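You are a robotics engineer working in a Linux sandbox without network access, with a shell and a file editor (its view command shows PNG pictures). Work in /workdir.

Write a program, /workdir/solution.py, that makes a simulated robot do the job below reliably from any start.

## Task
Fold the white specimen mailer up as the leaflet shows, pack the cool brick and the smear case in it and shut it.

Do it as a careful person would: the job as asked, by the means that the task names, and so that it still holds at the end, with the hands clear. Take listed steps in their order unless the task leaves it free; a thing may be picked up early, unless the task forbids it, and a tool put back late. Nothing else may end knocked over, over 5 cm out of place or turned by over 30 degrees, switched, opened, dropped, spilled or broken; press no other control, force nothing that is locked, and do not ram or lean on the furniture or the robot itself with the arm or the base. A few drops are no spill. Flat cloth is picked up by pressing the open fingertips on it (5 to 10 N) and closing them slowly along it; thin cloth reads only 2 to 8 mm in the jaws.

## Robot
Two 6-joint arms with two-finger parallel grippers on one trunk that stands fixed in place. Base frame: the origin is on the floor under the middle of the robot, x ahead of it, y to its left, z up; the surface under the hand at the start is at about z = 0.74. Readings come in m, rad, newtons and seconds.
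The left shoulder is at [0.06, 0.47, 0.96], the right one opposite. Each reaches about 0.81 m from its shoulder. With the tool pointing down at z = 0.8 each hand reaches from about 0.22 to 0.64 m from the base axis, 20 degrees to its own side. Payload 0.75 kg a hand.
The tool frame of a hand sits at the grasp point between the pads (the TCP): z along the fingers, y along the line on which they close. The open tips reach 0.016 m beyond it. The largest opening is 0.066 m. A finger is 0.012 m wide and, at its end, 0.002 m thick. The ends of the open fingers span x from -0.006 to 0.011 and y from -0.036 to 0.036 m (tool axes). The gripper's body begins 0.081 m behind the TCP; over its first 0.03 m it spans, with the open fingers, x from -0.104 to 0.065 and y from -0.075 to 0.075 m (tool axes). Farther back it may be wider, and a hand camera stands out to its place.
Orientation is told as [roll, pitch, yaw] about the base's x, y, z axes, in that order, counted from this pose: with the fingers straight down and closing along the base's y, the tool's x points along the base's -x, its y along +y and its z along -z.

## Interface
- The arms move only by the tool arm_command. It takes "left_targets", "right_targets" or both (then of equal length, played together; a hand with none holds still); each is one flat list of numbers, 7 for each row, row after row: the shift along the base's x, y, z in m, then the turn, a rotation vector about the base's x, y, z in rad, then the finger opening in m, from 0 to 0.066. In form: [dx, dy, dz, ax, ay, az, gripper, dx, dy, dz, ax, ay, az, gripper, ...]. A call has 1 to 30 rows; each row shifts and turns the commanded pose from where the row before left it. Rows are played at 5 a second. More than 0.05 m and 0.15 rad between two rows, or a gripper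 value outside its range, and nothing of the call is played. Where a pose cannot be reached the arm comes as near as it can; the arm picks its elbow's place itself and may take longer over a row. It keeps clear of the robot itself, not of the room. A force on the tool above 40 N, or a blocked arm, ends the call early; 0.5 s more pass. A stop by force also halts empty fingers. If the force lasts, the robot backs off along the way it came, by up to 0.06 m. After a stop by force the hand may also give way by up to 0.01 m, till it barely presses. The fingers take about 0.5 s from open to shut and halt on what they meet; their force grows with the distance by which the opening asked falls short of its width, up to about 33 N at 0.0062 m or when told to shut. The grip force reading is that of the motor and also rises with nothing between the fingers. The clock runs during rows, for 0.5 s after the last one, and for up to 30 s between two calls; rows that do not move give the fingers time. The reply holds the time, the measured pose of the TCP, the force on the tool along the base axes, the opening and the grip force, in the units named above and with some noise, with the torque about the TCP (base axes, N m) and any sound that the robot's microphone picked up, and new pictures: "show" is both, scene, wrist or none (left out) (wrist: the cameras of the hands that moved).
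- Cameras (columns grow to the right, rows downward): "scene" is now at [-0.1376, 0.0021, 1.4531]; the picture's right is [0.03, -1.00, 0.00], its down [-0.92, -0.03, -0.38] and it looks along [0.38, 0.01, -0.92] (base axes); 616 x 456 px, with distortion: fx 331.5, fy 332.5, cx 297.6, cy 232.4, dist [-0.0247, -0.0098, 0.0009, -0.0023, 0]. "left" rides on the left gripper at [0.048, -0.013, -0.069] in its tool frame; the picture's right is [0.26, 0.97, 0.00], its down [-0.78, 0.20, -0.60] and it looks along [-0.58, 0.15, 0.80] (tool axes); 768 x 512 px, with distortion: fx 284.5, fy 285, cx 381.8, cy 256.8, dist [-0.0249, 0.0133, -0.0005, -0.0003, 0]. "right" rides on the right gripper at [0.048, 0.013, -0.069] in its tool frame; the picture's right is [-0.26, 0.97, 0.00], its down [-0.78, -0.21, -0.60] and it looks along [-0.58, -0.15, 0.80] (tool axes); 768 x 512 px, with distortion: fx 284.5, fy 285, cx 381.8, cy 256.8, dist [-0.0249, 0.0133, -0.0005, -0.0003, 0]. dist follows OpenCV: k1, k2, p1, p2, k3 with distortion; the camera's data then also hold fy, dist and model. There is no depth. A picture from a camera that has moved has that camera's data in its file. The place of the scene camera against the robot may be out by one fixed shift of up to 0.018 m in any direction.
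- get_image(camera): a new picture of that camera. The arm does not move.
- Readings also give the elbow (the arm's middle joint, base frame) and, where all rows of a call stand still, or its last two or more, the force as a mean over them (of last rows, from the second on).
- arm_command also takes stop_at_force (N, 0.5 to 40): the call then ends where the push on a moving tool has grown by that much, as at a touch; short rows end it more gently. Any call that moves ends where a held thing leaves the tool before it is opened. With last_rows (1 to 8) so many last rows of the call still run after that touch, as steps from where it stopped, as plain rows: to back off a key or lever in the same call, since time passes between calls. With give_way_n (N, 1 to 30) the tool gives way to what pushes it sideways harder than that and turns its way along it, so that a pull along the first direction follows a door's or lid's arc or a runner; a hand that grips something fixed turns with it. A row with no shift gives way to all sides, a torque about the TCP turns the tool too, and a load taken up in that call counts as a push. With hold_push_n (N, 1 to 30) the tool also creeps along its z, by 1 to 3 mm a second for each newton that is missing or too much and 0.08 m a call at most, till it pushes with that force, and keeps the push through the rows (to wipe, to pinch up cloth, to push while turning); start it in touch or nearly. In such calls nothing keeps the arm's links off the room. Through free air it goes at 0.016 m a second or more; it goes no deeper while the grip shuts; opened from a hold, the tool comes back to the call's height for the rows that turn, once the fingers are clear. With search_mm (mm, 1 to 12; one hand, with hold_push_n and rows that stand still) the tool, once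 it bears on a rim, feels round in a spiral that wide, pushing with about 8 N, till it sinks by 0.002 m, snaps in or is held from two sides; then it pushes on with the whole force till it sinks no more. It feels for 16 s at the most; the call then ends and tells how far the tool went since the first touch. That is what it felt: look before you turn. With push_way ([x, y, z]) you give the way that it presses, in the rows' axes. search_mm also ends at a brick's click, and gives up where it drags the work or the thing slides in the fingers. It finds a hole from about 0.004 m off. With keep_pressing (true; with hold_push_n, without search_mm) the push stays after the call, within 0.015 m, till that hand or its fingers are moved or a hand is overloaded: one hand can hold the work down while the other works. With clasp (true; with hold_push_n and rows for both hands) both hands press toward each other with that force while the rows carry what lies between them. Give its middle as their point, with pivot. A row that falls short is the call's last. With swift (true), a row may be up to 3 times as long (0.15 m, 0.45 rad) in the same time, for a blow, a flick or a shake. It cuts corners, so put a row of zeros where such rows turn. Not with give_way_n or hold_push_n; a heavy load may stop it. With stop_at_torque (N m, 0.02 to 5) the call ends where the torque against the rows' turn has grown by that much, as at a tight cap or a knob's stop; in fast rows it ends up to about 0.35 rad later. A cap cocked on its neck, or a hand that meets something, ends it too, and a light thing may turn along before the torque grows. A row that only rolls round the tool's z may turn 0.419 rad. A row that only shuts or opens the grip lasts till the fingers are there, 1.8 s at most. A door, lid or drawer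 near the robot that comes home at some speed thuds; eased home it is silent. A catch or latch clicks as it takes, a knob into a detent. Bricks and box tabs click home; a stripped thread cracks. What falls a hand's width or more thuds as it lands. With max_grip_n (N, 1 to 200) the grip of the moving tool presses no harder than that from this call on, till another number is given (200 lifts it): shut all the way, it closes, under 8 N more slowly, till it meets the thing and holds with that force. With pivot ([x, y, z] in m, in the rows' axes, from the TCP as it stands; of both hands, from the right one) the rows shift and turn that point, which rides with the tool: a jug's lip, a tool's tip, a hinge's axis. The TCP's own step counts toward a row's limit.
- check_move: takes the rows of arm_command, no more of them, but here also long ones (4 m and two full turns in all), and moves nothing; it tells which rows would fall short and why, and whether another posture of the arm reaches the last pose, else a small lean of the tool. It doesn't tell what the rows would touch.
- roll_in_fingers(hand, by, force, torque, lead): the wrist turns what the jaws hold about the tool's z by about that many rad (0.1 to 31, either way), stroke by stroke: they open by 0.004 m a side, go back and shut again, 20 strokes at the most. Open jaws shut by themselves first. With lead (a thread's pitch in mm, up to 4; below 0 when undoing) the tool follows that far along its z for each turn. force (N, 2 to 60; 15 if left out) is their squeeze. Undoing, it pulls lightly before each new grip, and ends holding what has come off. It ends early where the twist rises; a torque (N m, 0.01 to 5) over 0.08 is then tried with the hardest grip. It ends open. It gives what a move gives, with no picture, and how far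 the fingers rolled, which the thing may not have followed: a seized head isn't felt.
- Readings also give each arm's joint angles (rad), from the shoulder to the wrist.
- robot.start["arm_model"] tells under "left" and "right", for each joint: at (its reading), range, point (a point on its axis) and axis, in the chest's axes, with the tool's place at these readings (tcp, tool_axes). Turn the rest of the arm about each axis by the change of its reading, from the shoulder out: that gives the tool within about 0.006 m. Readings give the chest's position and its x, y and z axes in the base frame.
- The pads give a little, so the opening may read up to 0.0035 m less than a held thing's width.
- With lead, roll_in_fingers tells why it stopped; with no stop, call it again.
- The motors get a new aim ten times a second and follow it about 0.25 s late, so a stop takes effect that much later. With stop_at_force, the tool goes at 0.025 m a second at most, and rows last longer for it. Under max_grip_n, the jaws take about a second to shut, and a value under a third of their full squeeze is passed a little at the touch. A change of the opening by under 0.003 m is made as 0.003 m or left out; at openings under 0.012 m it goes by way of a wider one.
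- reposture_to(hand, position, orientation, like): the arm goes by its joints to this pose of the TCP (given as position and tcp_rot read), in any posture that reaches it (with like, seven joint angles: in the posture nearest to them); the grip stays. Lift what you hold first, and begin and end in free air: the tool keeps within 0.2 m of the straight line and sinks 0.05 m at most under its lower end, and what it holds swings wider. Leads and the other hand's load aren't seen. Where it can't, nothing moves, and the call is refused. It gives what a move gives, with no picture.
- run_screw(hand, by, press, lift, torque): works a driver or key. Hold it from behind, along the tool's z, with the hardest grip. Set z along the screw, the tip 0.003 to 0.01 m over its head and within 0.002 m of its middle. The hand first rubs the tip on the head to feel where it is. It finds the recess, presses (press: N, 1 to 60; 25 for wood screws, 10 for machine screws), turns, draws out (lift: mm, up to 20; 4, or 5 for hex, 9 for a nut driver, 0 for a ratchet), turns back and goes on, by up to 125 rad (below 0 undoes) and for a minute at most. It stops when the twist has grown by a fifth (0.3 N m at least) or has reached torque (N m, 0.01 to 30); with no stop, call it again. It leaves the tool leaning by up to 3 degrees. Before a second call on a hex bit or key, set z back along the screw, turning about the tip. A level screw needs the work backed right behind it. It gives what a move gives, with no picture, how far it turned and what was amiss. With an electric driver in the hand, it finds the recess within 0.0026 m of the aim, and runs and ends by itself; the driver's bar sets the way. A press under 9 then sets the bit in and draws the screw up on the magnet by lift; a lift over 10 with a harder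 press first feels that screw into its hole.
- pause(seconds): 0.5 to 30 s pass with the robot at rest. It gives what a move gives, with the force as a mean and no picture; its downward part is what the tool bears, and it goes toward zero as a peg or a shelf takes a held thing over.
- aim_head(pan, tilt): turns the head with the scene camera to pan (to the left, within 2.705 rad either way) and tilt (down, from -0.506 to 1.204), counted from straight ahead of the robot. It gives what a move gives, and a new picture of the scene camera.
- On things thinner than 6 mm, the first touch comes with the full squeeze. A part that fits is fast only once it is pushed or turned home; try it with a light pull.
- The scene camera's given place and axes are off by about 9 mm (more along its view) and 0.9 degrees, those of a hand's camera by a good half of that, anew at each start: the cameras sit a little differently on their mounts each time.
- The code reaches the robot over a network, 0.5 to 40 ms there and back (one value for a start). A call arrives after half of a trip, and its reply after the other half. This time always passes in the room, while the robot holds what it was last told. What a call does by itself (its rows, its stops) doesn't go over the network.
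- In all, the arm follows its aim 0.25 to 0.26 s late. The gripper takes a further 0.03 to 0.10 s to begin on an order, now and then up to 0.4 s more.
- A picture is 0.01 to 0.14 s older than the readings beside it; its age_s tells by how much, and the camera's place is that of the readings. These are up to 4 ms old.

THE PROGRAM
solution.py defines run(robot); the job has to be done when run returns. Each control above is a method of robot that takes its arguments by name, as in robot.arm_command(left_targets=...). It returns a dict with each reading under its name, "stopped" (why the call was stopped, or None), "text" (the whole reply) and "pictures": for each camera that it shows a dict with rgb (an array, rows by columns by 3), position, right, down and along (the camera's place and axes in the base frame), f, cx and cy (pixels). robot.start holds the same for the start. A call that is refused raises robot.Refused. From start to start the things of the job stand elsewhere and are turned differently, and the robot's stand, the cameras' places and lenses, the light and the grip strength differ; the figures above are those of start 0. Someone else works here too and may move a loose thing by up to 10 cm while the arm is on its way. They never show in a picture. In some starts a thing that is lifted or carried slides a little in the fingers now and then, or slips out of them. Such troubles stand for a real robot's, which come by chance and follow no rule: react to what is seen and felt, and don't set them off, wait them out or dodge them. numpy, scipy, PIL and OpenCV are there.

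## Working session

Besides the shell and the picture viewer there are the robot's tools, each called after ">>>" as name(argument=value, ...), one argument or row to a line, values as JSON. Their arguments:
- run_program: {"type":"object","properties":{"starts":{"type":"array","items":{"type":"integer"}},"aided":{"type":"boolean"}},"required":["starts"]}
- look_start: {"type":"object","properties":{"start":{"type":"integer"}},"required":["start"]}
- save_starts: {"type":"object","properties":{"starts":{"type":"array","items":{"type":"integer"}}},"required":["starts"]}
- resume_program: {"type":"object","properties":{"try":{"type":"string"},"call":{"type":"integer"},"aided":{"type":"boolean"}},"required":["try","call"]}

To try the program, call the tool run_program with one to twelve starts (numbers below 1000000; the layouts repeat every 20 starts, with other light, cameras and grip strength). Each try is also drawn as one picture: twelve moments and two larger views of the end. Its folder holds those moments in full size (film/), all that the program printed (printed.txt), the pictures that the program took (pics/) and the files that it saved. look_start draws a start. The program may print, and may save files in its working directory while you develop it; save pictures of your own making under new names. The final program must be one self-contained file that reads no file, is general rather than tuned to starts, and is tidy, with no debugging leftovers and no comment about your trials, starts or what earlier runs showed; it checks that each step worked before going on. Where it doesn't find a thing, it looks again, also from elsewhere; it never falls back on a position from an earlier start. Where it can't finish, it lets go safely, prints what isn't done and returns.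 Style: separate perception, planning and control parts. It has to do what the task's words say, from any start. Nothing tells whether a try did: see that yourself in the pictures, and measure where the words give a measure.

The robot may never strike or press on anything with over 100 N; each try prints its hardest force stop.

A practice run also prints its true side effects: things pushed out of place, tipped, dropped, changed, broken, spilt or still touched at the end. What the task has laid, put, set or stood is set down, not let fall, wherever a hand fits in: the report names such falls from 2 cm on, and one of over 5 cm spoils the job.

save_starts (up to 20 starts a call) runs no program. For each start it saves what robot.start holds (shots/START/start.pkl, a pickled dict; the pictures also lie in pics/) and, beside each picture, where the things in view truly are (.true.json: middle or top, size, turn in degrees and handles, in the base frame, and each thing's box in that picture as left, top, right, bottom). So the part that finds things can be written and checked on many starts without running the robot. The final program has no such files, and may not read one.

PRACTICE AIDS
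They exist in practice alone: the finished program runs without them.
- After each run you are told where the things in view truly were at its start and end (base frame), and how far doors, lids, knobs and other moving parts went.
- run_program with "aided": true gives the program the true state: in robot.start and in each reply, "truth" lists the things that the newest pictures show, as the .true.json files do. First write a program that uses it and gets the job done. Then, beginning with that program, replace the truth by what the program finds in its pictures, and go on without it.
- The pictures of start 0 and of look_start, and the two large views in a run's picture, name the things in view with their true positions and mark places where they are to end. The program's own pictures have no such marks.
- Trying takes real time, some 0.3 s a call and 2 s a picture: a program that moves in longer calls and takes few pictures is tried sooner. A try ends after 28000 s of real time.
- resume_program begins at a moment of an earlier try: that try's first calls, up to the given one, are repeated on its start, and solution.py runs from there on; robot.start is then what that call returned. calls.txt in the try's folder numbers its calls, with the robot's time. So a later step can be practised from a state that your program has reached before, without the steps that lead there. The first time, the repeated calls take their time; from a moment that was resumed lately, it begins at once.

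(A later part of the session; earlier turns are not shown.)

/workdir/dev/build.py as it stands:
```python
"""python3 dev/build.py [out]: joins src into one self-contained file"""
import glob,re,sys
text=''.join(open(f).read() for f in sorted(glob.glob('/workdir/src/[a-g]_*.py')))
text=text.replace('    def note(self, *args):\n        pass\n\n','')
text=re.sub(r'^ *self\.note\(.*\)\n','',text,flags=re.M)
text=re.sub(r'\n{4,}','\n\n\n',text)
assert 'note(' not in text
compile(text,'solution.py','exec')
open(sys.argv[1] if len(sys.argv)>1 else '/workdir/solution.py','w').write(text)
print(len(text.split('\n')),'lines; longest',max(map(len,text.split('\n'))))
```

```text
truly, at the start (base frame, m): white specimen mailer middle [0.27, -0.028, 0.741], turned -74.0 degrees; cool brick middle [0.23, 0.35, 0.748], turned -82.0 degrees; white specimen mailer inside top [0.274, -0.026, 0.743], turned -74.0 degrees; smear case middle [0.459, -0.21, 0.748], turned -139.0 degrees; white specimen mailer left lid wing middle [0.403, 0.124, 0.741], turned to 0.0 degrees (shut 90.0, open 0.0); white specimen mailer left back ear middle [0.317, 0.111, 0.741], turned to 0.0 degrees (shut 90.0, open 0.0); white specimen mailer right outer wall middle [0.305, -0.15, 0.741], turned to -0.0 degrees (shut 90.0, open 0.0); white specimen mailer right wall top middle [0.314, -0.181, 0.741], turned to 0.0 degrees (shut 90.0, open 0.0); white specimen mailer right inner wall middle [0.323, -0.212, 0.741], turned to 0.0 degrees (shut 90.0, open 0.0); white specimen mailer right back ear middle [0.384, -0.119, 0.741], turned to 0.0 degrees (shut 90.0, open 0.0); white specimen mailer left inner wall middle [0.217, 0.157, 0.741], turned to 0.0 degrees (shut 90.0, open 0.0); white specimen mailer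 right front ear middle [0.222, -0.166, 0.741], turned to -0.0 degrees (shut 90.0, open 0.0); white specimen mailer left wall top middle [0.225, 0.126, 0.741], turned to 0.0 degrees (shut 90.0, open 0.0); white specimen mailer left outer wall middle [0.234, 0.095, 0.741], turned to -0.0 degrees (shut 90.0, open 0.0); white specimen mailer lid middle [0.433, 0.019, 0.741], turned to -0.0 degrees (shut 90.0, open 0.0); white specimen mailer back wall middle [0.352, -0.004, 0.741], turned to -0.0 degrees (shut 90.0, open 0.0)
truly, at the end (base frame, m): white specimen mailer left wall top middle [0.397, 0.092, 0.799], turned to 91.5 degrees (shut 90.0, open 0.0); white specimen mailer right wall top middle [0.394, -0.099, 0.799], turned to 91.7 degrees (shut 90.0, open 0.0); white specimen mailer left front ear middle [0.365, 0.092, 0.77], turned to 89.5 degrees (shut 90.0, open 0.0); white specimen mailer left outer wall middle [0.397, 0.095, 0.771], turned to 89.5 degrees (shut 90.0, open 0.0); white specimen mailer right outer wall middle [0.394, -0.102, 0.771], turned to 89.5 degrees (shut 90.0, open 0.0); white specimen mailer left inner wall middle [0.396, 0.088, 0.771], turned to 87.8 degrees (shut 90.0, open 0.0); white specimen mailer left lid wing middle [0.397, 0.082, 0.776], turned to 93.3 degrees (shut 90.0, open 0.0); white specimen mailer right inner wall middle [0.394, -0.095, 0.771], turned to 87.6 degrees (shut 90.0, open 0.0); white specimen mailer right lid wing middle [0.394, -0.089, 0.776], turned to 93.4 degrees (shut 90.0, open 0.0)
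truly, parts that move: white specimen mailer left lid wing turns from 90 (shut) to 0 (open) degrees: 0 at the start, -0.1 to 158.8 on the way, 93.3 at the end; white specimen mailer left back ear turns from 90 (shut) to 0 (open) degrees: 0 at the start, -59.3 to 153.4 on the way, 89.5 at the end; white specimen mailer right outer wall turns from 90 (shut) to 0 (open) degrees: -0 at the start, -0 to 90.5 on the way, 89.5 at the end; white specimen mailer right wall top turns from 90 (shut) to 0 (open) degrees: 0 at the start, 0 to 98.1 on the way, 91.7 at the end; white specimen mailer right inner wall turns from 90 (shut) to 0 (open) degrees: 0 at the start, 0 to 108.3 on the way, 87.6 at the end; white specimen mailer right back ear turns from 90 (shut) to 0 (open) degrees: 0 at the start, -59.3 to 154 on the way, 89.5 at the end; white specimen mailer left inner wall turns from 90 (shut) to 0 (open) degrees: 0 at the start, 0 to 106.4 on the way, 87.8 at the end; white specimen mailer right front ear turns from 90 (shut) to 0 (open) degrees: -0 at the start, -27.3 to 149.8 on the way, 89.5 at the end
@333 make right wall AGAIN; @351 make right wall AGAIN; @383 make right wall AGAIN; @414 make left wall AGAIN; @432 make left wall AGAIN; @465 make left wall AGAIN; DONE

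start 609: the program ran to its end; ended at 1457 s after 622 calls; force stops 1, the hardest at 40 N; side effects: none; picture: runs/140_start609/film.png
truly, at the start (base frame, m): white specimen mailer middle [0.309, 0.097, 0.741], turned -86.0 degrees; cool brick middle [0.395, 0.396, 0.748], turned 88.0 degrees; white specimen mailer inside top [0.313, 0.097, 0.743], turned -86.0 degrees; smear case middle [0.449, -0.25, 0.748], turned -138.0 degrees; white specimen mailer right outer wall middle [0.318, -0.03, 0.741], turned to -0.0 degrees (shut 90.0, open 0.0); white specimen mailer right wall top middle [0.32, -0.062, 0.741], turned to 0.0 degrees (shut 90.0, open 0.0); white specimen mailer left back ear middle [0.385, 0.222, 0.741], turned to 0.0 degrees (shut 90.0, open 0.0); white specimen mailer right back ear middle [0.402, -0.017, 0.741], turned to 0.0 degrees (shut 90.0, open 0.0); white specimen mailer right inner wall middle [0.323, -0.094, 0.741], turned to 0.0 degrees (shut 90.0, open 0.0); white specimen mailer left outer wall middle [0.301, 0.224, 0.741], turned to -0.0 degrees (shut 90.0, open 0.0); white specimen mailer left wall top middle [0.298, 0.257, 0.741], turned to 0.0 degrees (shut 90.0, open 0.0); white specimen mailer left lid wing middle [0.472, 0.217, 0.741], turned to 0.0 degrees (shut 90.0, open 0.0); white specimen mailer left inner wall middle [0.296, 0.288, 0.741], turned to 0.0 degrees (shut 90.0, open 0.0); white specimen mailer right front ear middle [0.234, -0.028, 0.741], turned to -0.0 degrees (shut 90.0, open 0.0); white specimen mailer right lid wing middle [0.487, 0.001, 0.741], turned to 0.0 degrees (shut 90.0, open 0.0); white specimen mailer back wall middle [0.395, 0.103, 0.741], turned to -0.0 degrees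 (shut 90.0, open 0.0)
truly, at the end (base frame, m): white specimen mailer middle [0.403, -0.004, 0.741], turned -89.0 degrees; white specimen mailer inside top [0.407, -0.004, 0.743], turned -89.0 degrees; white specimen mailer right wall top middle [0.405, -0.099, 0.799], turned to 91.2 degrees (shut 90.0, open 0.0); white specimen mailer left wall top middle [0.401, 0.091, 0.799], turned to 92.6 degrees (shut 90.0, open 0.0); white specimen mailer right outer wall middle [0.405, -0.103, 0.771], turned to 89.5 degrees (shut 90.0, open 0.0); white specimen mailer left front ear middle [0.369, 0.09, 0.77], turned to 89.5 degrees (shut 90.0, open 0.0); white specimen mailer left outer wall middle [0.401, 0.094, 0.771], turned to 89.5 degrees (shut 90.0, open 0.0); white specimen mailer right inner wall middle [0.405, -0.095, 0.771], turned to 88.1 degrees (shut 90.0, open 0.0); white specimen mailer right lid wing middle [0.405, -0.09, 0.776], turned to 92.6 degrees (shut 90.0, open 0.0); white specimen mailer left inner wall middle [0.401, 0.087, 0.771], turned to 86.7 degrees (shut 90.0, open 0.0); white specimen mailer left lid wing middle [0.402, 0.083, 0.776], turned to 90.5 degrees (shut 90.0, open 0.0)
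truly, parts that move: white specimen mailer right outer wall turns from 90 (shut) to 0 (open) degrees: -0 at the start, -0 to 90.6 on the way, 89.5 at the end; white specimen mailer right wall top turns from 90 (shut) to 0 (open) degrees: 0 at the start, 0 to 100.1 on the way, 91.2 at the end; white specimen mailer left back ear turns from 90 (shut) to 0 (open) degrees: 0 at the start, -49.6 to 153.8 on the way, 89.5 at the end; white specimen mailer right back ear turns from 90 (shut) to 0 (open) degrees: 0 at the start, -49.6 to 153 on the way, 89.5 at the end; white specimen mailer right inner wall turns from 90 (shut) to 0 (open) degrees: 0 at the start, 0 to 109.6 on the way, 88.1 at the end; white specimen mailer left outer wall turns from 90 (shut) to 0 (open) degrees: -0 at the start, -3.1 to 90.5 on the way, 89.5 at the end; white specimen mailer left wall top turns from 90 (shut) to 0 (open) degrees: 0 at the start, -0.4 to 100.4 on the way, 92.6 at the end; white specimen mailer left lid wing turns from 90 (shut) to 0 (open) degrees: 0 at the start, -0.1 to 156.1 on the way, 90.5 at the end
@302 make right wall AGAIN; @320 make right wall AGAIN; @352 make right wall AGAIN; @383 make left wall AGAIN; @401 make left wall AGAIN; @434 make left wall AGAIN; Setback while trying to pack the smear case: the smear case is not in the jaws; @478 pack smear case AGAIN; DONE

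start 610: the program ran to its end; ended at 1493 s after 627 calls; force stops 0; side effects: none; picture: runs/140_start610/film.png
truly, at the start (base frame, m): white specimen mailer middle [0.331, -0.074, 0.741], turned -68.0 degrees; cool brick middle [0.456, 0.178, 0.748], turned -4.0 degrees; white specimen mailer inside top [0.334, -0.073, 0.743], turned -68.0 degrees; smear case middle [0.233, -0.435, 0.748], turned -73.0 degrees; white specimen mailer left back ear middle [0.364, 0.068, 0.741], turned to 0.0 degrees (shut 90.0, open 0.0); white specimen mailer left outer wall middle [0.283, 0.044, 0.741], turned to -0.0 degrees (shut 90.0, open 0.0); white specimen mailer left wall top middle [0.271, 0.074, 0.741], turned to 0.0 degrees (shut 90.0, open 0.0); white specimen mailer left inner wall middle [0.259, 0.104, 0.741], turned to 0.0 degrees (shut 90.0, open 0.0); white specimen mailer left lid wing middle [0.448, 0.09, 0.741], turned to 0.0 degrees (shut 90.0, open 0.0); white specimen mailer back wall middle [0.41, -0.042, 0.741], turned to -0.0 degrees (shut 90.0, open 0.0); white specimen mailer left front ear middle [0.208, 0.005, 0.741], turned to -0.0 degrees (shut 90.0, open 0.0); white specimen mailer lid middle [0.488, -0.011, 0.741], turned to -0.0 degrees (shut 90.0, open 0.0); white specimen mailer right inner wall middle [0.402, -0.252, 0.741], turned to 0.0 degrees (shut 90.0, open 0.0); white specimen mailer right wall top middle [0.391, -0.222, 0.741], turned to 0.0 degrees (shut 90.0, open 0.0); white specimen mailer right outer wall middle [0.378, -0.192, 0.741], turned to -0.0 degrees (shut 90.0, open 0.0); white specimen mailer right front ear middle [0.298, -0.217, 0.741], turned to -0.0 degrees (shut 90.0, open 0.0)
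truly, at the end (base frame, m): white specimen mailer middle [0.394, 0.001, 0.741], turned -91.0 degrees; white specimen mailer left wall top middle [0.395, 0.096, 0.799], turned to 91.3 degrees (shut 90.0, open 0.0); white specimen mailer right wall top middle [0.394, -0.094, 0.799], turned to 91.8 degrees (shut 90.0, open 0.0); white specimen mailer left front ear middle [0.363, 0.096, 0.77], turned to 89.5 degrees (shut 90.0, open 0.0); white specimen mailer left outer wall middle [0.395, 0.1, 0.771], turned to 89.5 degrees (shut 90.0, open 0.0); white specimen mailer right outer wall middle [0.394, -0.097, 0.771], turned to 89.5 degrees (shut 90.0, open 0.0); white specimen mailer left inner wall middle [0.395, 0.092, 0.771], turned to 88.0 degrees (shut 90.0, open 0.0); white specimen mailer left lid wing middle [0.395, 0.088, 0.776], turned to 91.3 degrees (shut 90.0, open 0.0); white specimen mailer right inner wall middle [0.394, -0.09, 0.771], turned to 87.5 degrees (shut 90.0, open 0.0); white specimen mailer right lid wing middle [0.394, -0.085, 0.776], turned to 92.0 degrees (shut 90.0, open 0.0)
truly, parts that move: white specimen mailer left back ear turns from 90 (shut) to 0 (open) degrees: 0 at the start, -47.1 to 153.3 on the way, 89.5 at the end; white specimen mailer left outer wall turns from 90 (shut) to 0 (open) degrees: -0 at the start, -3.5 to 90.5 on the way, 89.5 at the end; white specimen mailer left wall top turns from 90 (shut) to 0 (open) degrees: 0 at the start, -0.4 to 100.4 on the way, 91.3 at the end; white specimen mailer left inner wall turns from 90 (shut) to 0 (open) degrees: 0 at the start, 0 to 106.2 on the way, 88 at the end; white specimen mailer left lid wing turns from 90 (shut) to 0 (open) degrees: 0 at the start, 0 to 155.1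 on the way, 91.3 at the end; white specimen mailer back wall turns from 90 (shut) to 0 (open) degrees: -0 at the start, -0 to 91.3 on the way, 91.3 at the end; white specimen mailer left front ear turns from 90 (shut) to 0 (open) degrees: -0 at the start, -27.6 to 150.9 on the way, 89.5 at the end; white specimen mailer lid turns from 90 (shut) to 0 (open) degrees: -0 at the start, -56.4 to 91.1 on the way, 91.1 at the end
@312 make right wall AGAIN; @330 make right wall AGAIN; @363 make right wall AGAIN; @394 make left wall AGAIN; @412 make left wall AGAIN; @443 make left wall AGAIN; DONE

start 611: the program ran to its end; ended at 1478 s after 627 calls; force stops 0; side effects: none; picture: runs/140_start611/film.png
truly, at the start (base frame, m): white specimen mailer middle [0.356, -0.022, 0.741], turned -120.0 degrees; cool brick middle [0.508, 0.377, 0.748], turned -9.0 degrees; white specimen mailer inside top [0.36, -0.024, 0.743], turned -120.0 degrees; smear case middle [0.465, -0.331, 0.748], turned -63.0 degrees; white specimen mailer left front ear middle [0.344, 0.124, 0.741], turned to -0.0 degrees (shut 90.0, open 0.0); white specimen mailer right outer wall middle [0.292, -0.132, 0.741], turned to -0.0 degrees (shut 90.0, open 0.0); white specimen mailer right back ear middle [0.369, -0.168, 0.741], turned to 0.0 degrees (shut 90.0, open 0.0); white specimen mailer right wall top middle [0.276, -0.16, 0.741], turned to 0.0 degrees (shut 90.0, open 0.0); white specimen mailer left outer wall middle [0.42, 0.088, 0.741], turned to -0.0 degrees (shut 90.0, open 0.0); white specimen mailer left wall top middle [0.436, 0.116, 0.741], turned to 0.0 degrees (shut 90.0, open 0.0); white specimen mailer right inner wall middle [0.26, -0.188, 0.741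], turned to 0.0 degrees (shut 90.0, open 0.0); white specimen mailer front wall middle [0.282, 0.021, 0.741], turned to 0.0 degrees (shut 90.0, open 0.0); white specimen mailer left inner wall middle [0.452, 0.143, 0.741], turned to 0.0 degrees (shut 90.0, open 0.0); white specimen mailer right front ear middle [0.223, -0.084, 0.741], turned to -0.0 degrees (shut 90.0, open 0.0); white specimen mailer back wall middle [0.43, -0.065, 0.741], turned to -0.0 degrees (shut 90.0, open 0.0); white specimen mailer right lid wing middle [0.449, -0.201, 0.741], turned to 0.0 degrees (shut 90.0, open 0.0)
truly, at the end (base frame, m): white specimen mailer middle [0.387, 0.001, 0.741], turned -89.0 degrees; white specimen mailer right wall top middle [0.389, -0.094, 0.799], turned to 91.9 degrees (shut 90.0, open 0.0); white specimen mailer left wall top middle [0.385, 0.097, 0.799], turned to 92.1 degrees (shut 90.0, open 0.0); white specimen mailer left front ear middle [0.353, 0.096, 0.77], turned to 89.5 degrees (shut 90.0, open 0.0); white specimen mailer right outer wall middle [0.389, -0.097, 0.771], turned to 89.5 degrees (shut 90.0, open 0.0); white specimen mailer left outer wall middle [0.385, 0.1, 0.771], turned to 89.5 degrees (shut 90.0, open 0.0); white specimen mailer right inner wall middle [0.389, -0.09, 0.771], turned to 87.4 degrees (shut 90.0, open 0.0); white specimen mailer right lid wing middle [0.389, -0.085, 0.776], turned to 92.1 degrees (shut 90.0, open 0.0); white specimen mailer left inner wall middle [0.385, 0.093, 0.771], turned to 87.2 degrees (shut 90.0, open 0.0); white specimen mailer left lid wing middle [0.386, 0.088, 0.776], turned to 90.6 degrees (shut 90.0, open 0.0)
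truly, parts that move: white specimen mailer left front ear turns from 90 (shut) to 0 (open) degrees: -0 at the start, -35.1 to 154 on the way, 89.5 at the end; white specimen mailer right outer wall turns from 90 (shut) to 0 (open) degrees: -0 at the start, -0 to 90.5 on the way, 89.5 at the end; white specimen mailer right back ear turns from 90 (shut) to 0 (open) degrees: 0 at the start, -48.3 to 151 on the way, 89.5 at the end; white specimen mailer right wall top turns from 90 (shut) to 0 (open) degrees: 0 at the start, 0 to 100.1 on the way, 91.9 at the end; white specimen mailer left outer wall turns from 90 (shut) to 0 (open) degrees: -0 at the start, -2.9 to 90.5 on the way, 89.5 at the end; white specimen mailer left wall top turns from 90 (shut) to 0 (open) degrees: 0 at the start, -0.4 to 99.2 on the way, 92.1 at the end; white specimen mailer right inner wall turns from 90 (shut) to 0 (open) degrees: 0 at the start, -0.1 to 108 on the way, 87.4 at the end; white specimen mailer front wall turns from 90 (shut) to 0 (open) degrees: 0 at the start, 0 to 150.4 on the way, 89.2 at the end
@326 make right wall AGAIN; @344 make right wall AGAIN; @375 make right wall AGAIN; @407 make left wall AGAIN; @425 make left wall AGAIN; @457 make left wall AGAIN; DONE
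```

```bash
cd /workdir; grep -ho "squared [0-9/na]* F[0-9-]*" runs/140_*/full.txt | awk '{print $2,$3}' | tr '\n' ';'; echo; grep -ho "gripped [0-9/na]*" runs/140_*/full.txt | awk '{print $2}' | tr '\n' ';'; echo; echo TRUE; grep -Ho "[A-Za-z]*=[-0-9]*(true [-0-9]*)" runs/140_*/full.txt | cut -c6- | tr '\n' ';'; echo; echo CERT; grep -Ho " c0\.[0-7][0-9]" runs/140_*/full.txt | cut -c6- | tr '\n' ';'; echo; grep -H "force on\|Setback\|pack.*AGAIN\|thud" runs/140_*/full.txt | cut -c6-330; head -c 300 solution.py
```

```text
90/99/30 F15;90/100/23 F15;90/100/23 F15;90/99/29 F14;90/100/26 F15;90/99/29 F16;90/100/27 F14;90/100/27 F15;90/100/27 F16;89/98/32 F16;88/98/34 F16;90/99/30 F16;90/99/29 F15;90/99/30 F14;90/100/24 F17;90/100/22 F14;88/98/33 F13;90/99/30 F15;90/100/22 F16;90/100/23 F17;90/100/22 F16;90/100/23 F18;90/99/30 F16;90/99/31 F18;
90/70/110;90/81/100;90/71/109;90/73/107;90/70/110;90/73/107;90/70/110;90/68/108;90/70/110;90/81/100;90/70/110;90/73/107;90/72/108;90/81/99;90/71/102;90/72/99;90/73/99;89/74/98;90/70/110;90/74/106;90/75/95;90/73/98;90/74/106;90/73/107;
TRUE

CERT
140_start611/full.txt: c0.79;
140_start604/full.txt:@53 crease back wall: z -0.7 -0.3, #65 306 20 -15° c0.85; z -0.3, #71 306 21 -15° back=-0 lid=-0; z 0.9, <76 stopped in row 17 (left hand): the force on the tool passed its limit at 40 N (the readings are from after the stop)> #83 304 24 -16° back=1 lid=-1; z 0.6, #94 302 25 -17° back=4 lid=0; z 0.8, #
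140_start605/full.txt:@496 pack cool brick: #498 2mm 0°;Setback while trying to pack the cool brick: the cool brick is not in the jaws
140_start605/full.txt:@506 pack cool brick AGAIN: #511 2mm 3°; #518 414 -5 -1°; z 0.3, #526 2mm 1°; #530 414 -4 -1° front=89 back=90 lid=-34;
140_start607/full.txt:@465 pack cool brick: #467 2mm 0°;Setback while trying to pack the cool brick: the cool brick is not in the jaws
140_start607/full.txt:@475 pack cool brick AGAIN: #480 3mm 1°; #487 412 4 1°; z 5.4, #496 2mm 1°; #500 413 4 1° front=89 back=90 lid=-30;
140_start609/full.txt:@69 crease back wall: z -0.0 0.1, #82 309 26 -14°; z 0.2, #88 309 25 -14° back=0 lid=-0; z 0.8, <93 stopped in row 17 (left hand): the force on the tool passed its limit at 40 N (the readings are from after the stop)> #100 308 27 -15° back=1 lid=-1; z 0.9, #111 306 28 -15° back=5 lid=-1; #128 307 28 -1
140_start609/full.txt:@467 pack smear case: #469 0mm 0°; <473 rslip>Setback while trying to pack the smear case: the smear case is not in the jaws
140_start609/full.txt:@478 pack smear case AGAIN: #483 2mm 4°; #490 417 4 1°; z 0.0, #498 2mm 1°; #502 417 3 1° front=89 back=90 lid=-34;
exec(open('/workdir/dev/lib.py').read())
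import contextlib
def run(robot):
    try:
        with open('full.txt','w') as f, contextlib.redirect_stdout(f): dispatch(robot,{})
    finally:
        t=open('full.txt').read()
        print(*re.findall(r'@\d+ [a-z ]* AGAIN|Setback.*|DONE|UNFINISHED.*',t),
```

```bash
cd /workdir; python3 dev/build.py; wc -l solution.py; diff solution.py snaps/solution_140.py && echo same; head -40 solution.py; cat /tmp/w.py
```

```text
2463 lines; longest 131
2462 solution.py
same
"""Folds the specimen mailer, packs the cool brick and the smear case, and shuts the lid."""
import re
from contextlib import suppress
from functools import cached_property, lru_cache
from itertools import product, takewhile

import cv2
import numpy as np
from scipy.optimize import least_squares
from scipy.spatial import ConvexHull
from scipy.spatial.transform import Rotation

# ======================================================================================
# Geometry: frames, the arms, the hands and the mailer
# ======================================================================================

MM = 0.001
HANDS = ("left", "right")
SIDE = {"left": 1, "right": -1}
OTHER = {"left": "right", "right": "left"}
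TABLE_Z = 0.74
PLATFORM_FRONT, PLATFORM_TOP = 0.201, 0.848                            # the robot's own deck, with a margin
LEAFLET_FOOT, LEAFLET_LEAN, LEAFLET_TOP = 0.60, np.radians(29), 1.02   # the hands stay on this side of the leaflet
OPEN = 0.066
TIP = np.array([3.5 * MM, 0, 16.5 * MM])
TIP_EDGES, TIP_THICKNESS = (-2 * MM, 9 * MM), 1.5 * MM


class Setback(Exception):
    """An attempt went wrong in a way that another attempt may mend."""


class Unfinished(Exception):
    """A step of the job could not be done."""


def mm(*values):
    return np.array(values, float) * MM


import sys,glob,cv2,numpy as np
rows=[]
for run in sorted(glob.glob(f'/workdir/runs/{sys.argv[1]}_*')):
    fs=sorted(glob.glob(run+'/pics/*_left.png'))
    t=np.hstack([cv2.imread(f)[30:300,220:520][::-1,::-1] for f in fs[-2:]]).copy()
    cv2.putText(t,run[-3:],(5,25),0,0.8,(0,0,255),2); rows.append(t)
while len(rows)%3: rows.append(rows[0]*0)
cv2.imwrite('/tmp/a.png',np.vstack([np.hstack(rows[i:i+3]) for i in range(0,len(rows),3)]))
```

>>> run_program(
  starts=[712,713,714,715,716,717,718,719,720,721],
)

```text
start 712: the program ran to its end; ended at 1489 s after 631 calls; force stops 0; side effects: none; picture: runs/141_start712/film.png
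truly, at the start (base frame, m): white specimen mailer middle [0.336, 0.004, 0.741], turned -88.0 degrees; cool brick middle [0.305, 0.377, 0.748], turned -115.0 degrees; white specimen mailer inside top [0.34, 0.004, 0.743], turned -88.0 degrees; smear case middle [0.434, -0.285, 0.748], turned 118.0 degrees; white specimen mailer right inner wall middle [0.344, -0.188, 0.741], turned to 0.0 degrees (shut 90.0, open 0.0); white specimen mailer right wall top middle [0.342, -0.156, 0.741], turned to 0.0 degrees (shut 90.0, open 0.0); white specimen mailer right outer wall middle [0.341, -0.123, 0.741], turned to -0.0 degrees (shut 90.0, open 0.0); white specimen mailer right back ear middle [0.425, -0.112, 0.741], turned to 0.0 degrees (shut 90.0, open 0.0); white specimen mailer left outer wall middle [0.331, 0.131, 0.741], turned to -0.0 degrees (shut 90.0, open 0.0); white specimen mailer left wall top middle [0.329, 0.164, 0.741], turned to 0.0 degrees (shut 90.0, open 0.0); white specimen mailer right front ear middle [0.257, -0.119, 0.741], turned to -0.0 degrees (shut 90.0, open 0.0); white specimen mailer left inner wall middle [0.328, 0.195, 0.741], turned to 0.0 degrees (shut 90.0, open 0.0); white specimen mailer left front ear middle [0.247, 0.12, 0.741], turned to -0.0 degrees (shut 90.0, open 0.0); white specimen mailer left back ear middle [0.415, 0.127, 0.741], turned to 0.0 degrees (shut 90.0, open 0.0); white specimen mailer right lid wing middle [0.511, -0.097, 0.741], turned to 0.0 degrees (shut 90.0, open 0.0); white specimen mailer back wall middle [0.421, 0.007, 0.741], turned to -0.0 degrees (shut 90.0, open 0.0)
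truly, at the end (base frame, m): white specimen mailer middle [0.389, 0.002, 0.741], turned -90.0 degrees; white specimen mailer left wall top middle [0.389, 0.097, 0.799], turned to 92.0 degrees (shut 90.0, open 0.0); white specimen mailer right wall top middle [0.388, -0.093, 0.799], turned to 90.8 degrees (shut 90.0, open 0.0); white specimen mailer left front ear middle [0.357, 0.097, 0.77], turned to 89.5 degrees (shut 90.0, open 0.0); white specimen mailer left outer wall middle [0.389, 0.101, 0.771], turned to 89.5 degrees (shut 90.0, open 0.0); white specimen mailer right outer wall middle [0.388, -0.097, 0.771], turned to 89.5 degrees (shut 90.0, open 0.0); white specimen mailer left inner wall middle [0.389, 0.093, 0.771], turned to 87.3 degrees (shut 90.0, open 0.0); white specimen mailer left lid wing middle [0.389, 0.088, 0.776], turned to 92.6 degrees (shut 90.0, open 0.0); white specimen mailer right inner wall middle [0.388, -0.089, 0.771], turned to 88.5 degrees (shut 90.0, open 0.0); white specimen mailer right lid wing middle [0.389, -0.084, 0.776], turned to 92.0 degrees (shut 90.0, open 0.0)
truly, parts that move: white specimen mailer right inner wall turns from 90 (shut) to 0 (open) degrees: 0 at the start, 0 to 109.5 on the way, 88.5 at the end; white specimen mailer right wall top turns from 90 (shut) to 0 (open) degrees: 0 at the start, 0 to 98.3 on the way, 90.8 at the end; white specimen mailer right outer wall turns from 90 (shut) to 0 (open) degrees: -0 at the start, -0 to 90.5 on the way, 89.5 at the end; white specimen mailer right back ear turns from 90 (shut) to 0 (open) degrees: 0 at the start, -55.4 to 152.4 on the way, 89.5 at the end; white specimen mailer left outer wall turns from 90 (shut) to 0 (open) degrees: -0 at the start,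 -3.3 to 90.5 on the way, 89.5 at the end; white specimen mailer left wall top turns from 90 (shut) to 0 (open) degrees: 0 at the start, -0.4 to 100.2 on the way, 92 at the end; white specimen mailer right front ear turns from 90 (shut) to 0 (open) degrees: -0 at the start, -27 to 151.4 on the way, 89.5 at the end; white specimen mailer left inner wall turns from 90 (shut) to 0 (open) degrees: 0 at the start, 0 to 107.7 on the way, 87.3 at the end
The mailer is folded, packed and shut.

start 713: the program ran to its end; ended at 1538 s after 650 calls; force stops 0; side effects: none; picture: runs/141_start713/film.png
truly, at the start (base frame, m): white specimen mailer middle [0.358, 0.034, 0.741], turned -66.0 degrees; cool brick middle [0.367, 0.352, 0.748], turned 105.0 degrees; white specimen mailer inside top [0.361, 0.036, 0.743], turned -66.0 degrees; smear case middle [0.52, -0.235, 0.748], turned 52.0 degrees; white specimen mailer front wall middle [0.28, 0.0, 0.741], turned to 0.0 degrees (shut 90.0, open 0.0); white specimen mailer right front ear middle [0.329, -0.109, 0.741], turned to -0.0 degrees (shut 90.0, open 0.0); white specimen mailer left back ear middle [0.386, 0.178, 0.741], turned to 0.0 degrees (shut 90.0, open 0.0); white specimen mailer right outer wall middle [0.409, -0.083, 0.741], turned to -0.0 degrees (shut 90.0, open 0.0); white specimen mailer left outer wall middle [0.306, 0.151, 0.741], turned to -0.0 degrees (shut 90.0, open 0.0); white specimen mailer left wall top middle [0.293, 0.18, 0.741], turned to 0.0 degrees (shut 90.0, open 0.0); white specimen mailer right wall top middle [0.422, -0.112, 0.741], turned to 0.0 degrees (shut 90.0, open 0.0); white specimen mailer left lid wing middle [0.47, 0.202, 0.741], turned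 to 0.0 degrees (shut 90.0, open 0.0); white specimen mailer left inner wall middle [0.28, 0.209, 0.741], turned to 0.0 degrees (shut 90.0, open 0.0); white specimen mailer back wall middle [0.436, 0.069, 0.741], turned to -0.0 degrees (shut 90.0, open 0.0); white specimen mailer right inner wall middle [0.435, -0.141, 0.741], turned to 0.0 degrees (shut 90.0, open 0.0); white specimen mailer left front ear middle [0.232, 0.11, 0.741], turned to -0.0 degrees (shut 90.0, open 0.0)
truly, at the end (base frame, m): white specimen mailer middle [0.395, -0.004, 0.741], turned -89.0 degrees; white specimen mailer inside top [0.399, -0.004, 0.743], turned -89.0 degrees; white specimen mailer right wall top middle [0.397, -0.099, 0.799], turned to 90.8 degrees (shut 90.0, open 0.0); white specimen mailer left wall top middle [0.394, 0.091, 0.799], turned to 91.8 degrees (shut 90.0, open 0.0); white specimen mailer left front ear middle [0.362, 0.091, 0.77], turned to 89.5 degrees (shut 90.0, open 0.0); white specimen mailer right outer wall middle [0.397, -0.102, 0.771], turned to 89.5 degrees (shut 90.0, open 0.0); white specimen mailer left outer wall middle [0.394, 0.095, 0.771], turned to 89.5 degrees (shut 90.0, open 0.0); white specimen mailer right inner wall middle [0.397, -0.095, 0.771], turned to 88.5 degrees (shut 90.0, open 0.0); white specimen mailer right lid wing middle [0.397, -0.09, 0.776], turned to 92.4 degrees (shut 90.0, open 0.0); white specimen mailer left inner wall middle [0.394, 0.088, 0.771], turned to 87.5 degrees (shut 90.0, open 0.0); white specimen mailer left lid wing middle [0.395, 0.082, 0.776], turned to 92.0 degrees (shut 90.0, open 0.0)
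truly, parts that move: white specimen mailer front wall turns from 90 (shut) to 0 (open) degrees: 0 at the start, 0 to 148.4 on the way, 89.1 at the end; white specimen mailer right front ear turns from 90 (shut) to 0 (open) degrees: -0 at the start, -27.8 to 152.3 on the way, 89.5 at the end; white specimen mailer left back ear turns from 90 (shut) to 0 (open) degrees: 0 at the start, -52.2 to 153.2 on the way, 89.5 at the end; white specimen mailer right outer wall turns from 90 (shut) to 0 (open) degrees: -0 at the start, -0 to 90.5 on the way, 89.5 at the end; white specimen mailer left outer wall turns from 90 (shut) to 0 (open) degrees: -0 at the start, -4.9 to 90.5 on the way, 89.5 at the end; white specimen mailer left wall top turns from 90 (shut) to 0 (open) degrees: 0 at the start, -0.4 to 99.2 on the way, 91.8 at the end; white specimen mailer right wall top turns from 90 (shut) to 0 (open) degrees: 0 at the start, 0 to 99.9 on the way, 90.8 at the end; white specimen mailer left lid wing turns from 90 (shut) to 0 (open) degrees: 0 at the start, -0.1 to 156 on the way, 92 at the end
The mailer is folded, packed and shut.

start 714: the program ran to its end; ended at 1463 s after 607 calls; force stops 0; side effects: none; picture: runs/141_start714/film.png
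truly, at the start (base frame, m): white specimen mailer middle [0.302, 0.115, 0.741], turned -104.0 degrees; cool brick middle [0.361, 0.418, 0.748], turned -9.0 degrees; white specimen mailer inside top [0.306, 0.114, 0.743], turned -104.0 degrees; smear case middle [0.296, -0.358, 0.748], turned -58.0 degrees; white specimen mailer left inner wall middle [0.347, 0.302, 0.741], turned to 0.0 degrees (shut 90.0, open 0.0); white specimen mailer left wall top middle [0.339, 0.271, 0.741], turned to 0.0 degrees (shut 90.0, open 0.0); white specimen mailer right inner wall middle [0.257, -0.071, 0.741], turned to 0.0 degrees (shut 90.0, open 0.0); white specimen mailer right wall top middle [0.264, -0.04, 0.741], turned to 0.0 degrees (shut 90.0, open 0.0); white specimen mailer right outer wall middle [0.272, -0.009, 0.741], turned to -0.0 degrees (shut 90.0, open 0.0); white specimen mailer left outer wall middle [0.332, 0.239, 0.741], turned to -0.0 degrees (shut 90.0, open 0.0); white specimen mailer left back ear middle [0.412, 0.212, 0.741], turned to 0.0 degrees (shut 90.0, open 0.0); white specimen mailer right back ear middle [0.356, -0.021, 0.741], turned to 0.0 degrees (shut 90.0, open 0.0); white specimen mailer right front ear middle [0.192, 0.018, 0.741], turned to -0.0 degrees (shut 90.0, open 0.0); white specimen mailer left lid wing middle [0.493, 0.181, 0.741], turned to 0.0 degrees (shut 90.0, open 0.0); white specimen mailer left front ear middle [0.248, 0.251, 0.741], turned to -0.0 degrees (shut 90.0, open 0.0); white specimen mailer right lid wing middle [0.442, -0.03, 0.741], turned to 0.0 degrees (shut 90.0, open 0.0)
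truly, at the end (base frame, m): white specimen mailer right wall top middle [0.388, -0.097, 0.799], turned to 92.1 degrees (shut 90.0, open 0.0); white specimen mailer left wall top middle [0.39, 0.093, 0.799], turned to 92.3 degrees (shut 90.0, open 0.0); white specimen mailer left front ear middle [0.358, 0.093, 0.77], turned to 89.5 degrees (shut 90.0, open 0.0); white specimen mailer right outer wall middle [0.388, -0.101, 0.771], turned to 89.5 degrees (shut 90.0, open 0.0); white specimen mailer left outer wall middle [0.39, 0.096, 0.771], turned to 89.5 degrees (shut 90.0, open 0.0); white specimen mailer right inner wall middle [0.388, -0.094, 0.771], turned to 87.2 degrees (shut 90.0, open 0.0); white specimen mailer right lid wing middle [0.388, -0.088, 0.776], turned to 91.9 degrees (shut 90.0, open 0.0); white specimen mailer left inner wall middle [0.39, 0.089, 0.771], turned to 86.9 degrees (shut 90.0, open 0.0); white specimen mailer left lid wing middle [0.39, 0.084, 0.776], turned to 93.2 degrees (shut 90.0, open 0.0)
truly, parts that move: white specimen mailer left inner wall turns from 90 (shut) to 0 (open) degrees: 0 at the start, 0 to 99.3 on the way, 86.9 at the end; white specimen mailer left wall top turns from 90 (shut) to 0 (open) degrees: 0 at the start, -0.4 to 100.3 on the way, 92.3 at the end; white specimen mailer right inner wall turns from 90 (shut) to 0 (open) degrees: 0 at the start, -0.1 to 109.4 on the way, 87.2 at the end; white specimen mailer right wall top turns from 90 (shut) to 0 (open) degrees: 0 at the start, 0 to 100.1 on the way, 92.1 at the end; white specimen mailer right outer wall turns from 90 (shut) to 0 (open) degrees: -0 at the start, -0 to 90.5 on the way, 89.5 at the end; white specimen mailer left outer wall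 turns from 90 (shut) to 0 (open) degrees: -0 at the start, -3.4 to 90.4 on the way, 89.5 at the end; white specimen mailer left back ear turns from 90 (shut) to 0 (open) degrees: 0 at the start, -58 to 152.4 on the way, 89.5 at the end; white specimen mailer right back ear turns from 90 (shut) to 0 (open) degrees: 0 at the start, -58 to 154.7 on the way, 89.5 at the end
The mailer is folded, packed and shut.

start 715: the program ran to its end; ended at 1525 s after 640 calls; force stops 0; side effects: none; picture: runs/141_start715/film.png
truly, at the start (base frame, m): white specimen mailer middle [0.341, -0.029, 0.741], turned -115.0 degrees; cool brick middle [0.514, 0.294, 0.748], turned -173.0 degrees; white specimen mailer inside top [0.344, -0.031, 0.743], turned -115.0 degrees; smear case middle [0.393, -0.319, 0.748], turned 136.0 degrees; white specimen mailer right outer wall middle [0.286, -0.145, 0.741], turned to -0.0 degrees (shut 90.0, open 0.0); white specimen mailer right wall top middle [0.272, -0.174, 0.741], turned to 0.0 degrees (shut 90.0, open 0.0); white specimen mailer right back ear middle [0.365, -0.174, 0.741], turned to 0.0 degrees (shut 90.0, open 0.0); white specimen mailer right inner wall middle [0.258, -0.202, 0.741], turned to 0.0 degrees (shut 90.0, open 0.0); white specimen mailer left front ear middle [0.316, 0.115, 0.741], turned to -0.0 degrees (shut 90.0, open 0.0); white specimen mailer front wall middle [0.264, 0.007, 0.741], turned to 0.0 degrees (shut 90.0, open 0.0); white specimen mailer right front ear middle [0.213, -0.101, 0.741], turned to -0.0 degrees (shut 90.0, open 0.0); white specimen mailer back wall middle [0.418, -0.066, 0.741], turned to -0.0 degrees (shut 90.0, open 0.0); white specimen mailer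 left outer wall middle [0.395, 0.086, 0.741], turned to -0.0 degrees (shut 90.0, open 0.0); white specimen mailer right lid wing middle [0.448, -0.2, 0.741], turned to 0.0 degrees (shut 90.0, open 0.0); white specimen mailer left wall top middle [0.409, 0.115, 0.741], turned to 0.0 degrees (shut 90.0, open 0.0); white specimen mailer left inner wall middle [0.423, 0.144, 0.741], turned to 0.0 degrees (shut 90.0, open 0.0)
truly, at the end (base frame, m): white specimen mailer middle [0.394, -0.003, 0.741], turned -90.0 degrees; white specimen mailer inside top [0.398, -0.003, 0.743], turned -90.0 degrees; white specimen mailer right wall top middle [0.393, -0.098, 0.799], turned to 91.3 degrees (shut 90.0, open 0.0); white specimen mailer left wall top middle [0.394, 0.092, 0.799], turned to 91.6 degrees (shut 90.0, open 0.0); white specimen mailer left front ear middle [0.362, 0.093, 0.77], turned to 89.5 degrees (shut 90.0, open 0.0); white specimen mailer right outer wall middle [0.393, -0.101, 0.771], turned to 89.5 degrees (shut 90.0, open 0.0); white specimen mailer left outer wall middle [0.394, 0.096, 0.771], turned to 89.5 degrees (shut 90.0, open 0.0); white specimen mailer right inner wall middle [0.393, -0.094, 0.771], turned to 88.0 degrees (shut 90.0, open 0.0); white specimen mailer right lid wing middle [0.393, -0.089, 0.776], turned to 92.4 degrees (shut 90.0, open 0.0); white specimen mailer left inner wall middle [0.394, 0.089, 0.771], turned to 87.7 degrees (shut 90.0, open 0.0); white specimen mailer left lid wing middle [0.395, 0.083, 0.776], turned to 94.0 degrees (shut 90.0, open 0.0)
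truly, parts that move: white specimen mailer right outer wall turns from 90 (shut) to 0 (open) degrees: -0 at the start, -0 to 90.5 on the way, 89.5 at the end; white specimen mailer right wall top turns from 90 (shut) to 0 (open) degrees: 0 at the start, 0 to 98.7 on the way, 91.3 at the end; white specimen mailer right back ear turns from 90 (shut) to 0 (open) degrees: 0 at the start, -71.7 to 154.1 on the way, 89.5 at the end; white specimen mailer right inner wall turns from 90 (shut) to 0 (open) degrees: 0 at the start, -0.1 to 109.4 on the way, 88 at the end; white specimen mailer left front ear turns from 90 (shut) to 0 (open) degrees: -0 at the start, -26 to 151.3 on the way, 89.5 at the end; white specimen mailer front wall turns from 90 (shut) to 0 (open) degrees: 0 at the start, 0 to 147.5 on the way, 89.1 at the end; white specimen mailer right front ear turns from 90 (shut) to 0 (open) degrees: -0 at the start, -26 to 152.3 on the way, 89.5 at the end; white specimen mailer back wall turns from 90 (shut) to 0 (open) degrees: -0 at the start, -0 to 91.3 on the way, 91.3 at the end
The mailer is folded, packed and shut.

start 716: the program ran to its end; ended at 1534 s after 639 calls; force stops 0; side effects: none; picture: runs/141_start716/film.png
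truly, at the start (base frame, m): white specimen mailer middle [0.357, -0.165, 0.741], turned -99.0 degrees; cool brick middle [0.434, 0.214, 0.748], turned -1.0 degrees; white specimen mailer inside top [0.361, -0.166, 0.743], turned -99.0 degrees; smear case middle [0.419, -0.454, 0.748], turned 26.0 degrees; white specimen mailer right inner wall middle [0.329, -0.355, 0.741], turned to 0.0 degrees (shut 90.0, open 0.0); white specimen mailer right wall top middle [0.333, -0.324, 0.741], turned to 0.0 degrees (shut 90.0, open 0.0); white specimen mailer right outer wall middle [0.338, -0.292, 0.741], turned to -0.0 degrees (shut 90.0, open 0.0); white specimen mailer right back ear middle [0.422, -0.297, 0.741], turned to 0.0 degrees (shut 90.0, open 0.0); white specimen mailer right front ear middle [0.256, -0.271, 0.741], turned to -0.0 degrees (shut 90.0, open 0.0); white specimen mailer right lid wing middle [0.509, -0.298, 0.741], turned to 0.0 degrees (shut 90.0, open 0.0); white specimen mailer left inner wall middle [0.386, 0.024, 0.741], turned to 0.0 degrees (shut 90.0, open 0.0); white specimen mailer left wall top middle [0.381, -0.007, 0.741], turned to 0.0 degrees (shut 90.0, open 0.0); white specimen mailer back wall middle [0.442, -0.178, 0.741], turned to -0.0 degrees (shut 90.0, open 0.0); white specimen mailer left outer wall middle [0.376, -0.039, 0.741], turned to -0.0 degrees (shut 90.0, open 0.0); white specimen mailer left front ear middle [0.292, -0.034, 0.741], turned to -0.0 degrees (shut 90.0, open 0.0); white specimen mailer front wall middle [0.273, -0.153, 0.741], turned to 0.0 degrees (shut 90.0, open 0.0)
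truly, at the end (base frame, m): white specimen mailer middle [0.403, -0.003, 0.741], turned -91.0 degrees; white specimen mailer right wall top middle [0.401, -0.098, 0.799], turned to 91.4 degrees (shut 90.0, open 0.0); white specimen mailer left wall top middle [0.404, 0.092, 0.799], turned to 92.8 degrees (shut 90.0, open 0.0); white specimen mailer left front ear middle [0.372, 0.093, 0.77], turned to 89.5 degrees (shut 90.0, open 0.0); white specimen mailer right outer wall middle [0.401, -0.101, 0.771], turned to 89.5 degrees (shut 90.0, open 0.0); white specimen mailer left outer wall middle [0.404, 0.096, 0.771], turned to 89.5 degrees (shut 90.0, open 0.0); white specimen mailer right inner wall middle [0.401, -0.094, 0.771], turned to 87.9 degrees (shut 90.0, open 0.0); white specimen mailer left inner wall middle [0.404, 0.089, 0.771], turned to 86.5 degrees (shut 90.0, open 0.0); white specimen mailer right lid wing middle [0.402, -0.089, 0.776], turned to 93.2 degrees (shut 90.0, open 0.0); white specimen mailer left lid wing middle [0.404, 0.083, 0.776], turned to 93.4 degrees (shut 90.0, open 0.0)
truly, parts that move: white specimen mailer right inner wall turns from 90 (shut) to 0 (open) degrees: 0 at the start, 0 to 106.7 on the way, 87.9 at the end; white specimen mailer right wall top turns from 90 (shut) to 0 (open) degrees: 0 at the start, 0 to 100.3 on the way, 91.4 at the end; white specimen mailer right outer wall turns from 90 (shut) to 0 (open) degrees: -0 at the start, -0 to 90.4 on the way, 89.5 at the end; white specimen mailer right back ear turns from 90 (shut) to 0 (open) degrees: 0 at the start, -65.6 to 152.6 on the way, 89.5 at the end; white specimen mailer right front ear turns from 90 (shut) to 0 (open) degrees: -0 at the start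, -27 to 151 on the way, 89.5 at the end; white specimen mailer right lid wing turns from 90 (shut) to 0 (open) degrees: 0 at the start, -5.2 to 158.2 on the way, 93.2 at the end; white specimen mailer left inner wall turns from 90 (shut) to 0 (open) degrees: 0 at the start, 0 to 106.4 on the way, 86.5 at the end; white specimen mailer left wall top turns from 90 (shut) to 0 (open) degrees: 0 at the start, -0.4 to 100.4 on the way, 92.8 at the end
The mailer is folded, packed and shut.

start 717: the program ran to its end; ended at 1486 s after 626 calls; force stops 0; side effects: none; picture: runs/141_start717/film.png
truly, at the start (base frame, m): white specimen mailer middle [0.294, -0.061, 0.741], turned -69.0 degrees; cool brick middle [0.379, 0.278, 0.748], turned -39.0 degrees; white specimen mailer inside top [0.298, -0.06, 0.743], turned -69.0 degrees; smear case middle [0.309, -0.39, 0.748], turned -35.0 degrees; white specimen mailer right inner wall middle [0.362, -0.24, 0.741], turned to 0.0 degrees (shut 90.0, open 0.0); white specimen mailer right wall top middle [0.35, -0.211, 0.741], turned to 0.0 degrees (shut 90.0, open 0.0); white specimen mailer right outer wall middle [0.339, -0.18, 0.741], turned to -0.0 degrees (shut 90.0, open 0.0); white specimen mailer left outer wall middle [0.249, 0.058, 0.741], turned to -0.0 degrees (shut 90.0, open 0.0); white specimen mailer left back ear middle [0.33, 0.081, 0.741], turned to 0.0 degrees (shut 90.0, open 0.0); white specimen mailer left wall top middle [0.237, 0.088, 0.741], turned to 0.0 degrees (shut 90.0, open 0.0); white specimen mailer right back ear middle [0.415, -0.143, 0.741], turned to 0.0 degrees (shut 90.0, open 0.0); white specimen mailer left inner wall middle [0.226, 0.118, 0.741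], turned to 0.0 degrees (shut 90.0, open 0.0); white specimen mailer left front ear middle [0.173, 0.021, 0.741], turned to -0.0 degrees (shut 90.0, open 0.0); white specimen mailer back wall middle [0.374, -0.031, 0.741], turned to -0.0 degrees (shut 90.0, open 0.0); white specimen mailer right front ear middle [0.258, -0.203, 0.741], turned to -0.0 degrees (shut 90.0, open 0.0); white specimen mailer left lid wing middle [0.415, 0.1, 0.741], turned to 0.0 degrees (shut 90.0, open 0.0)
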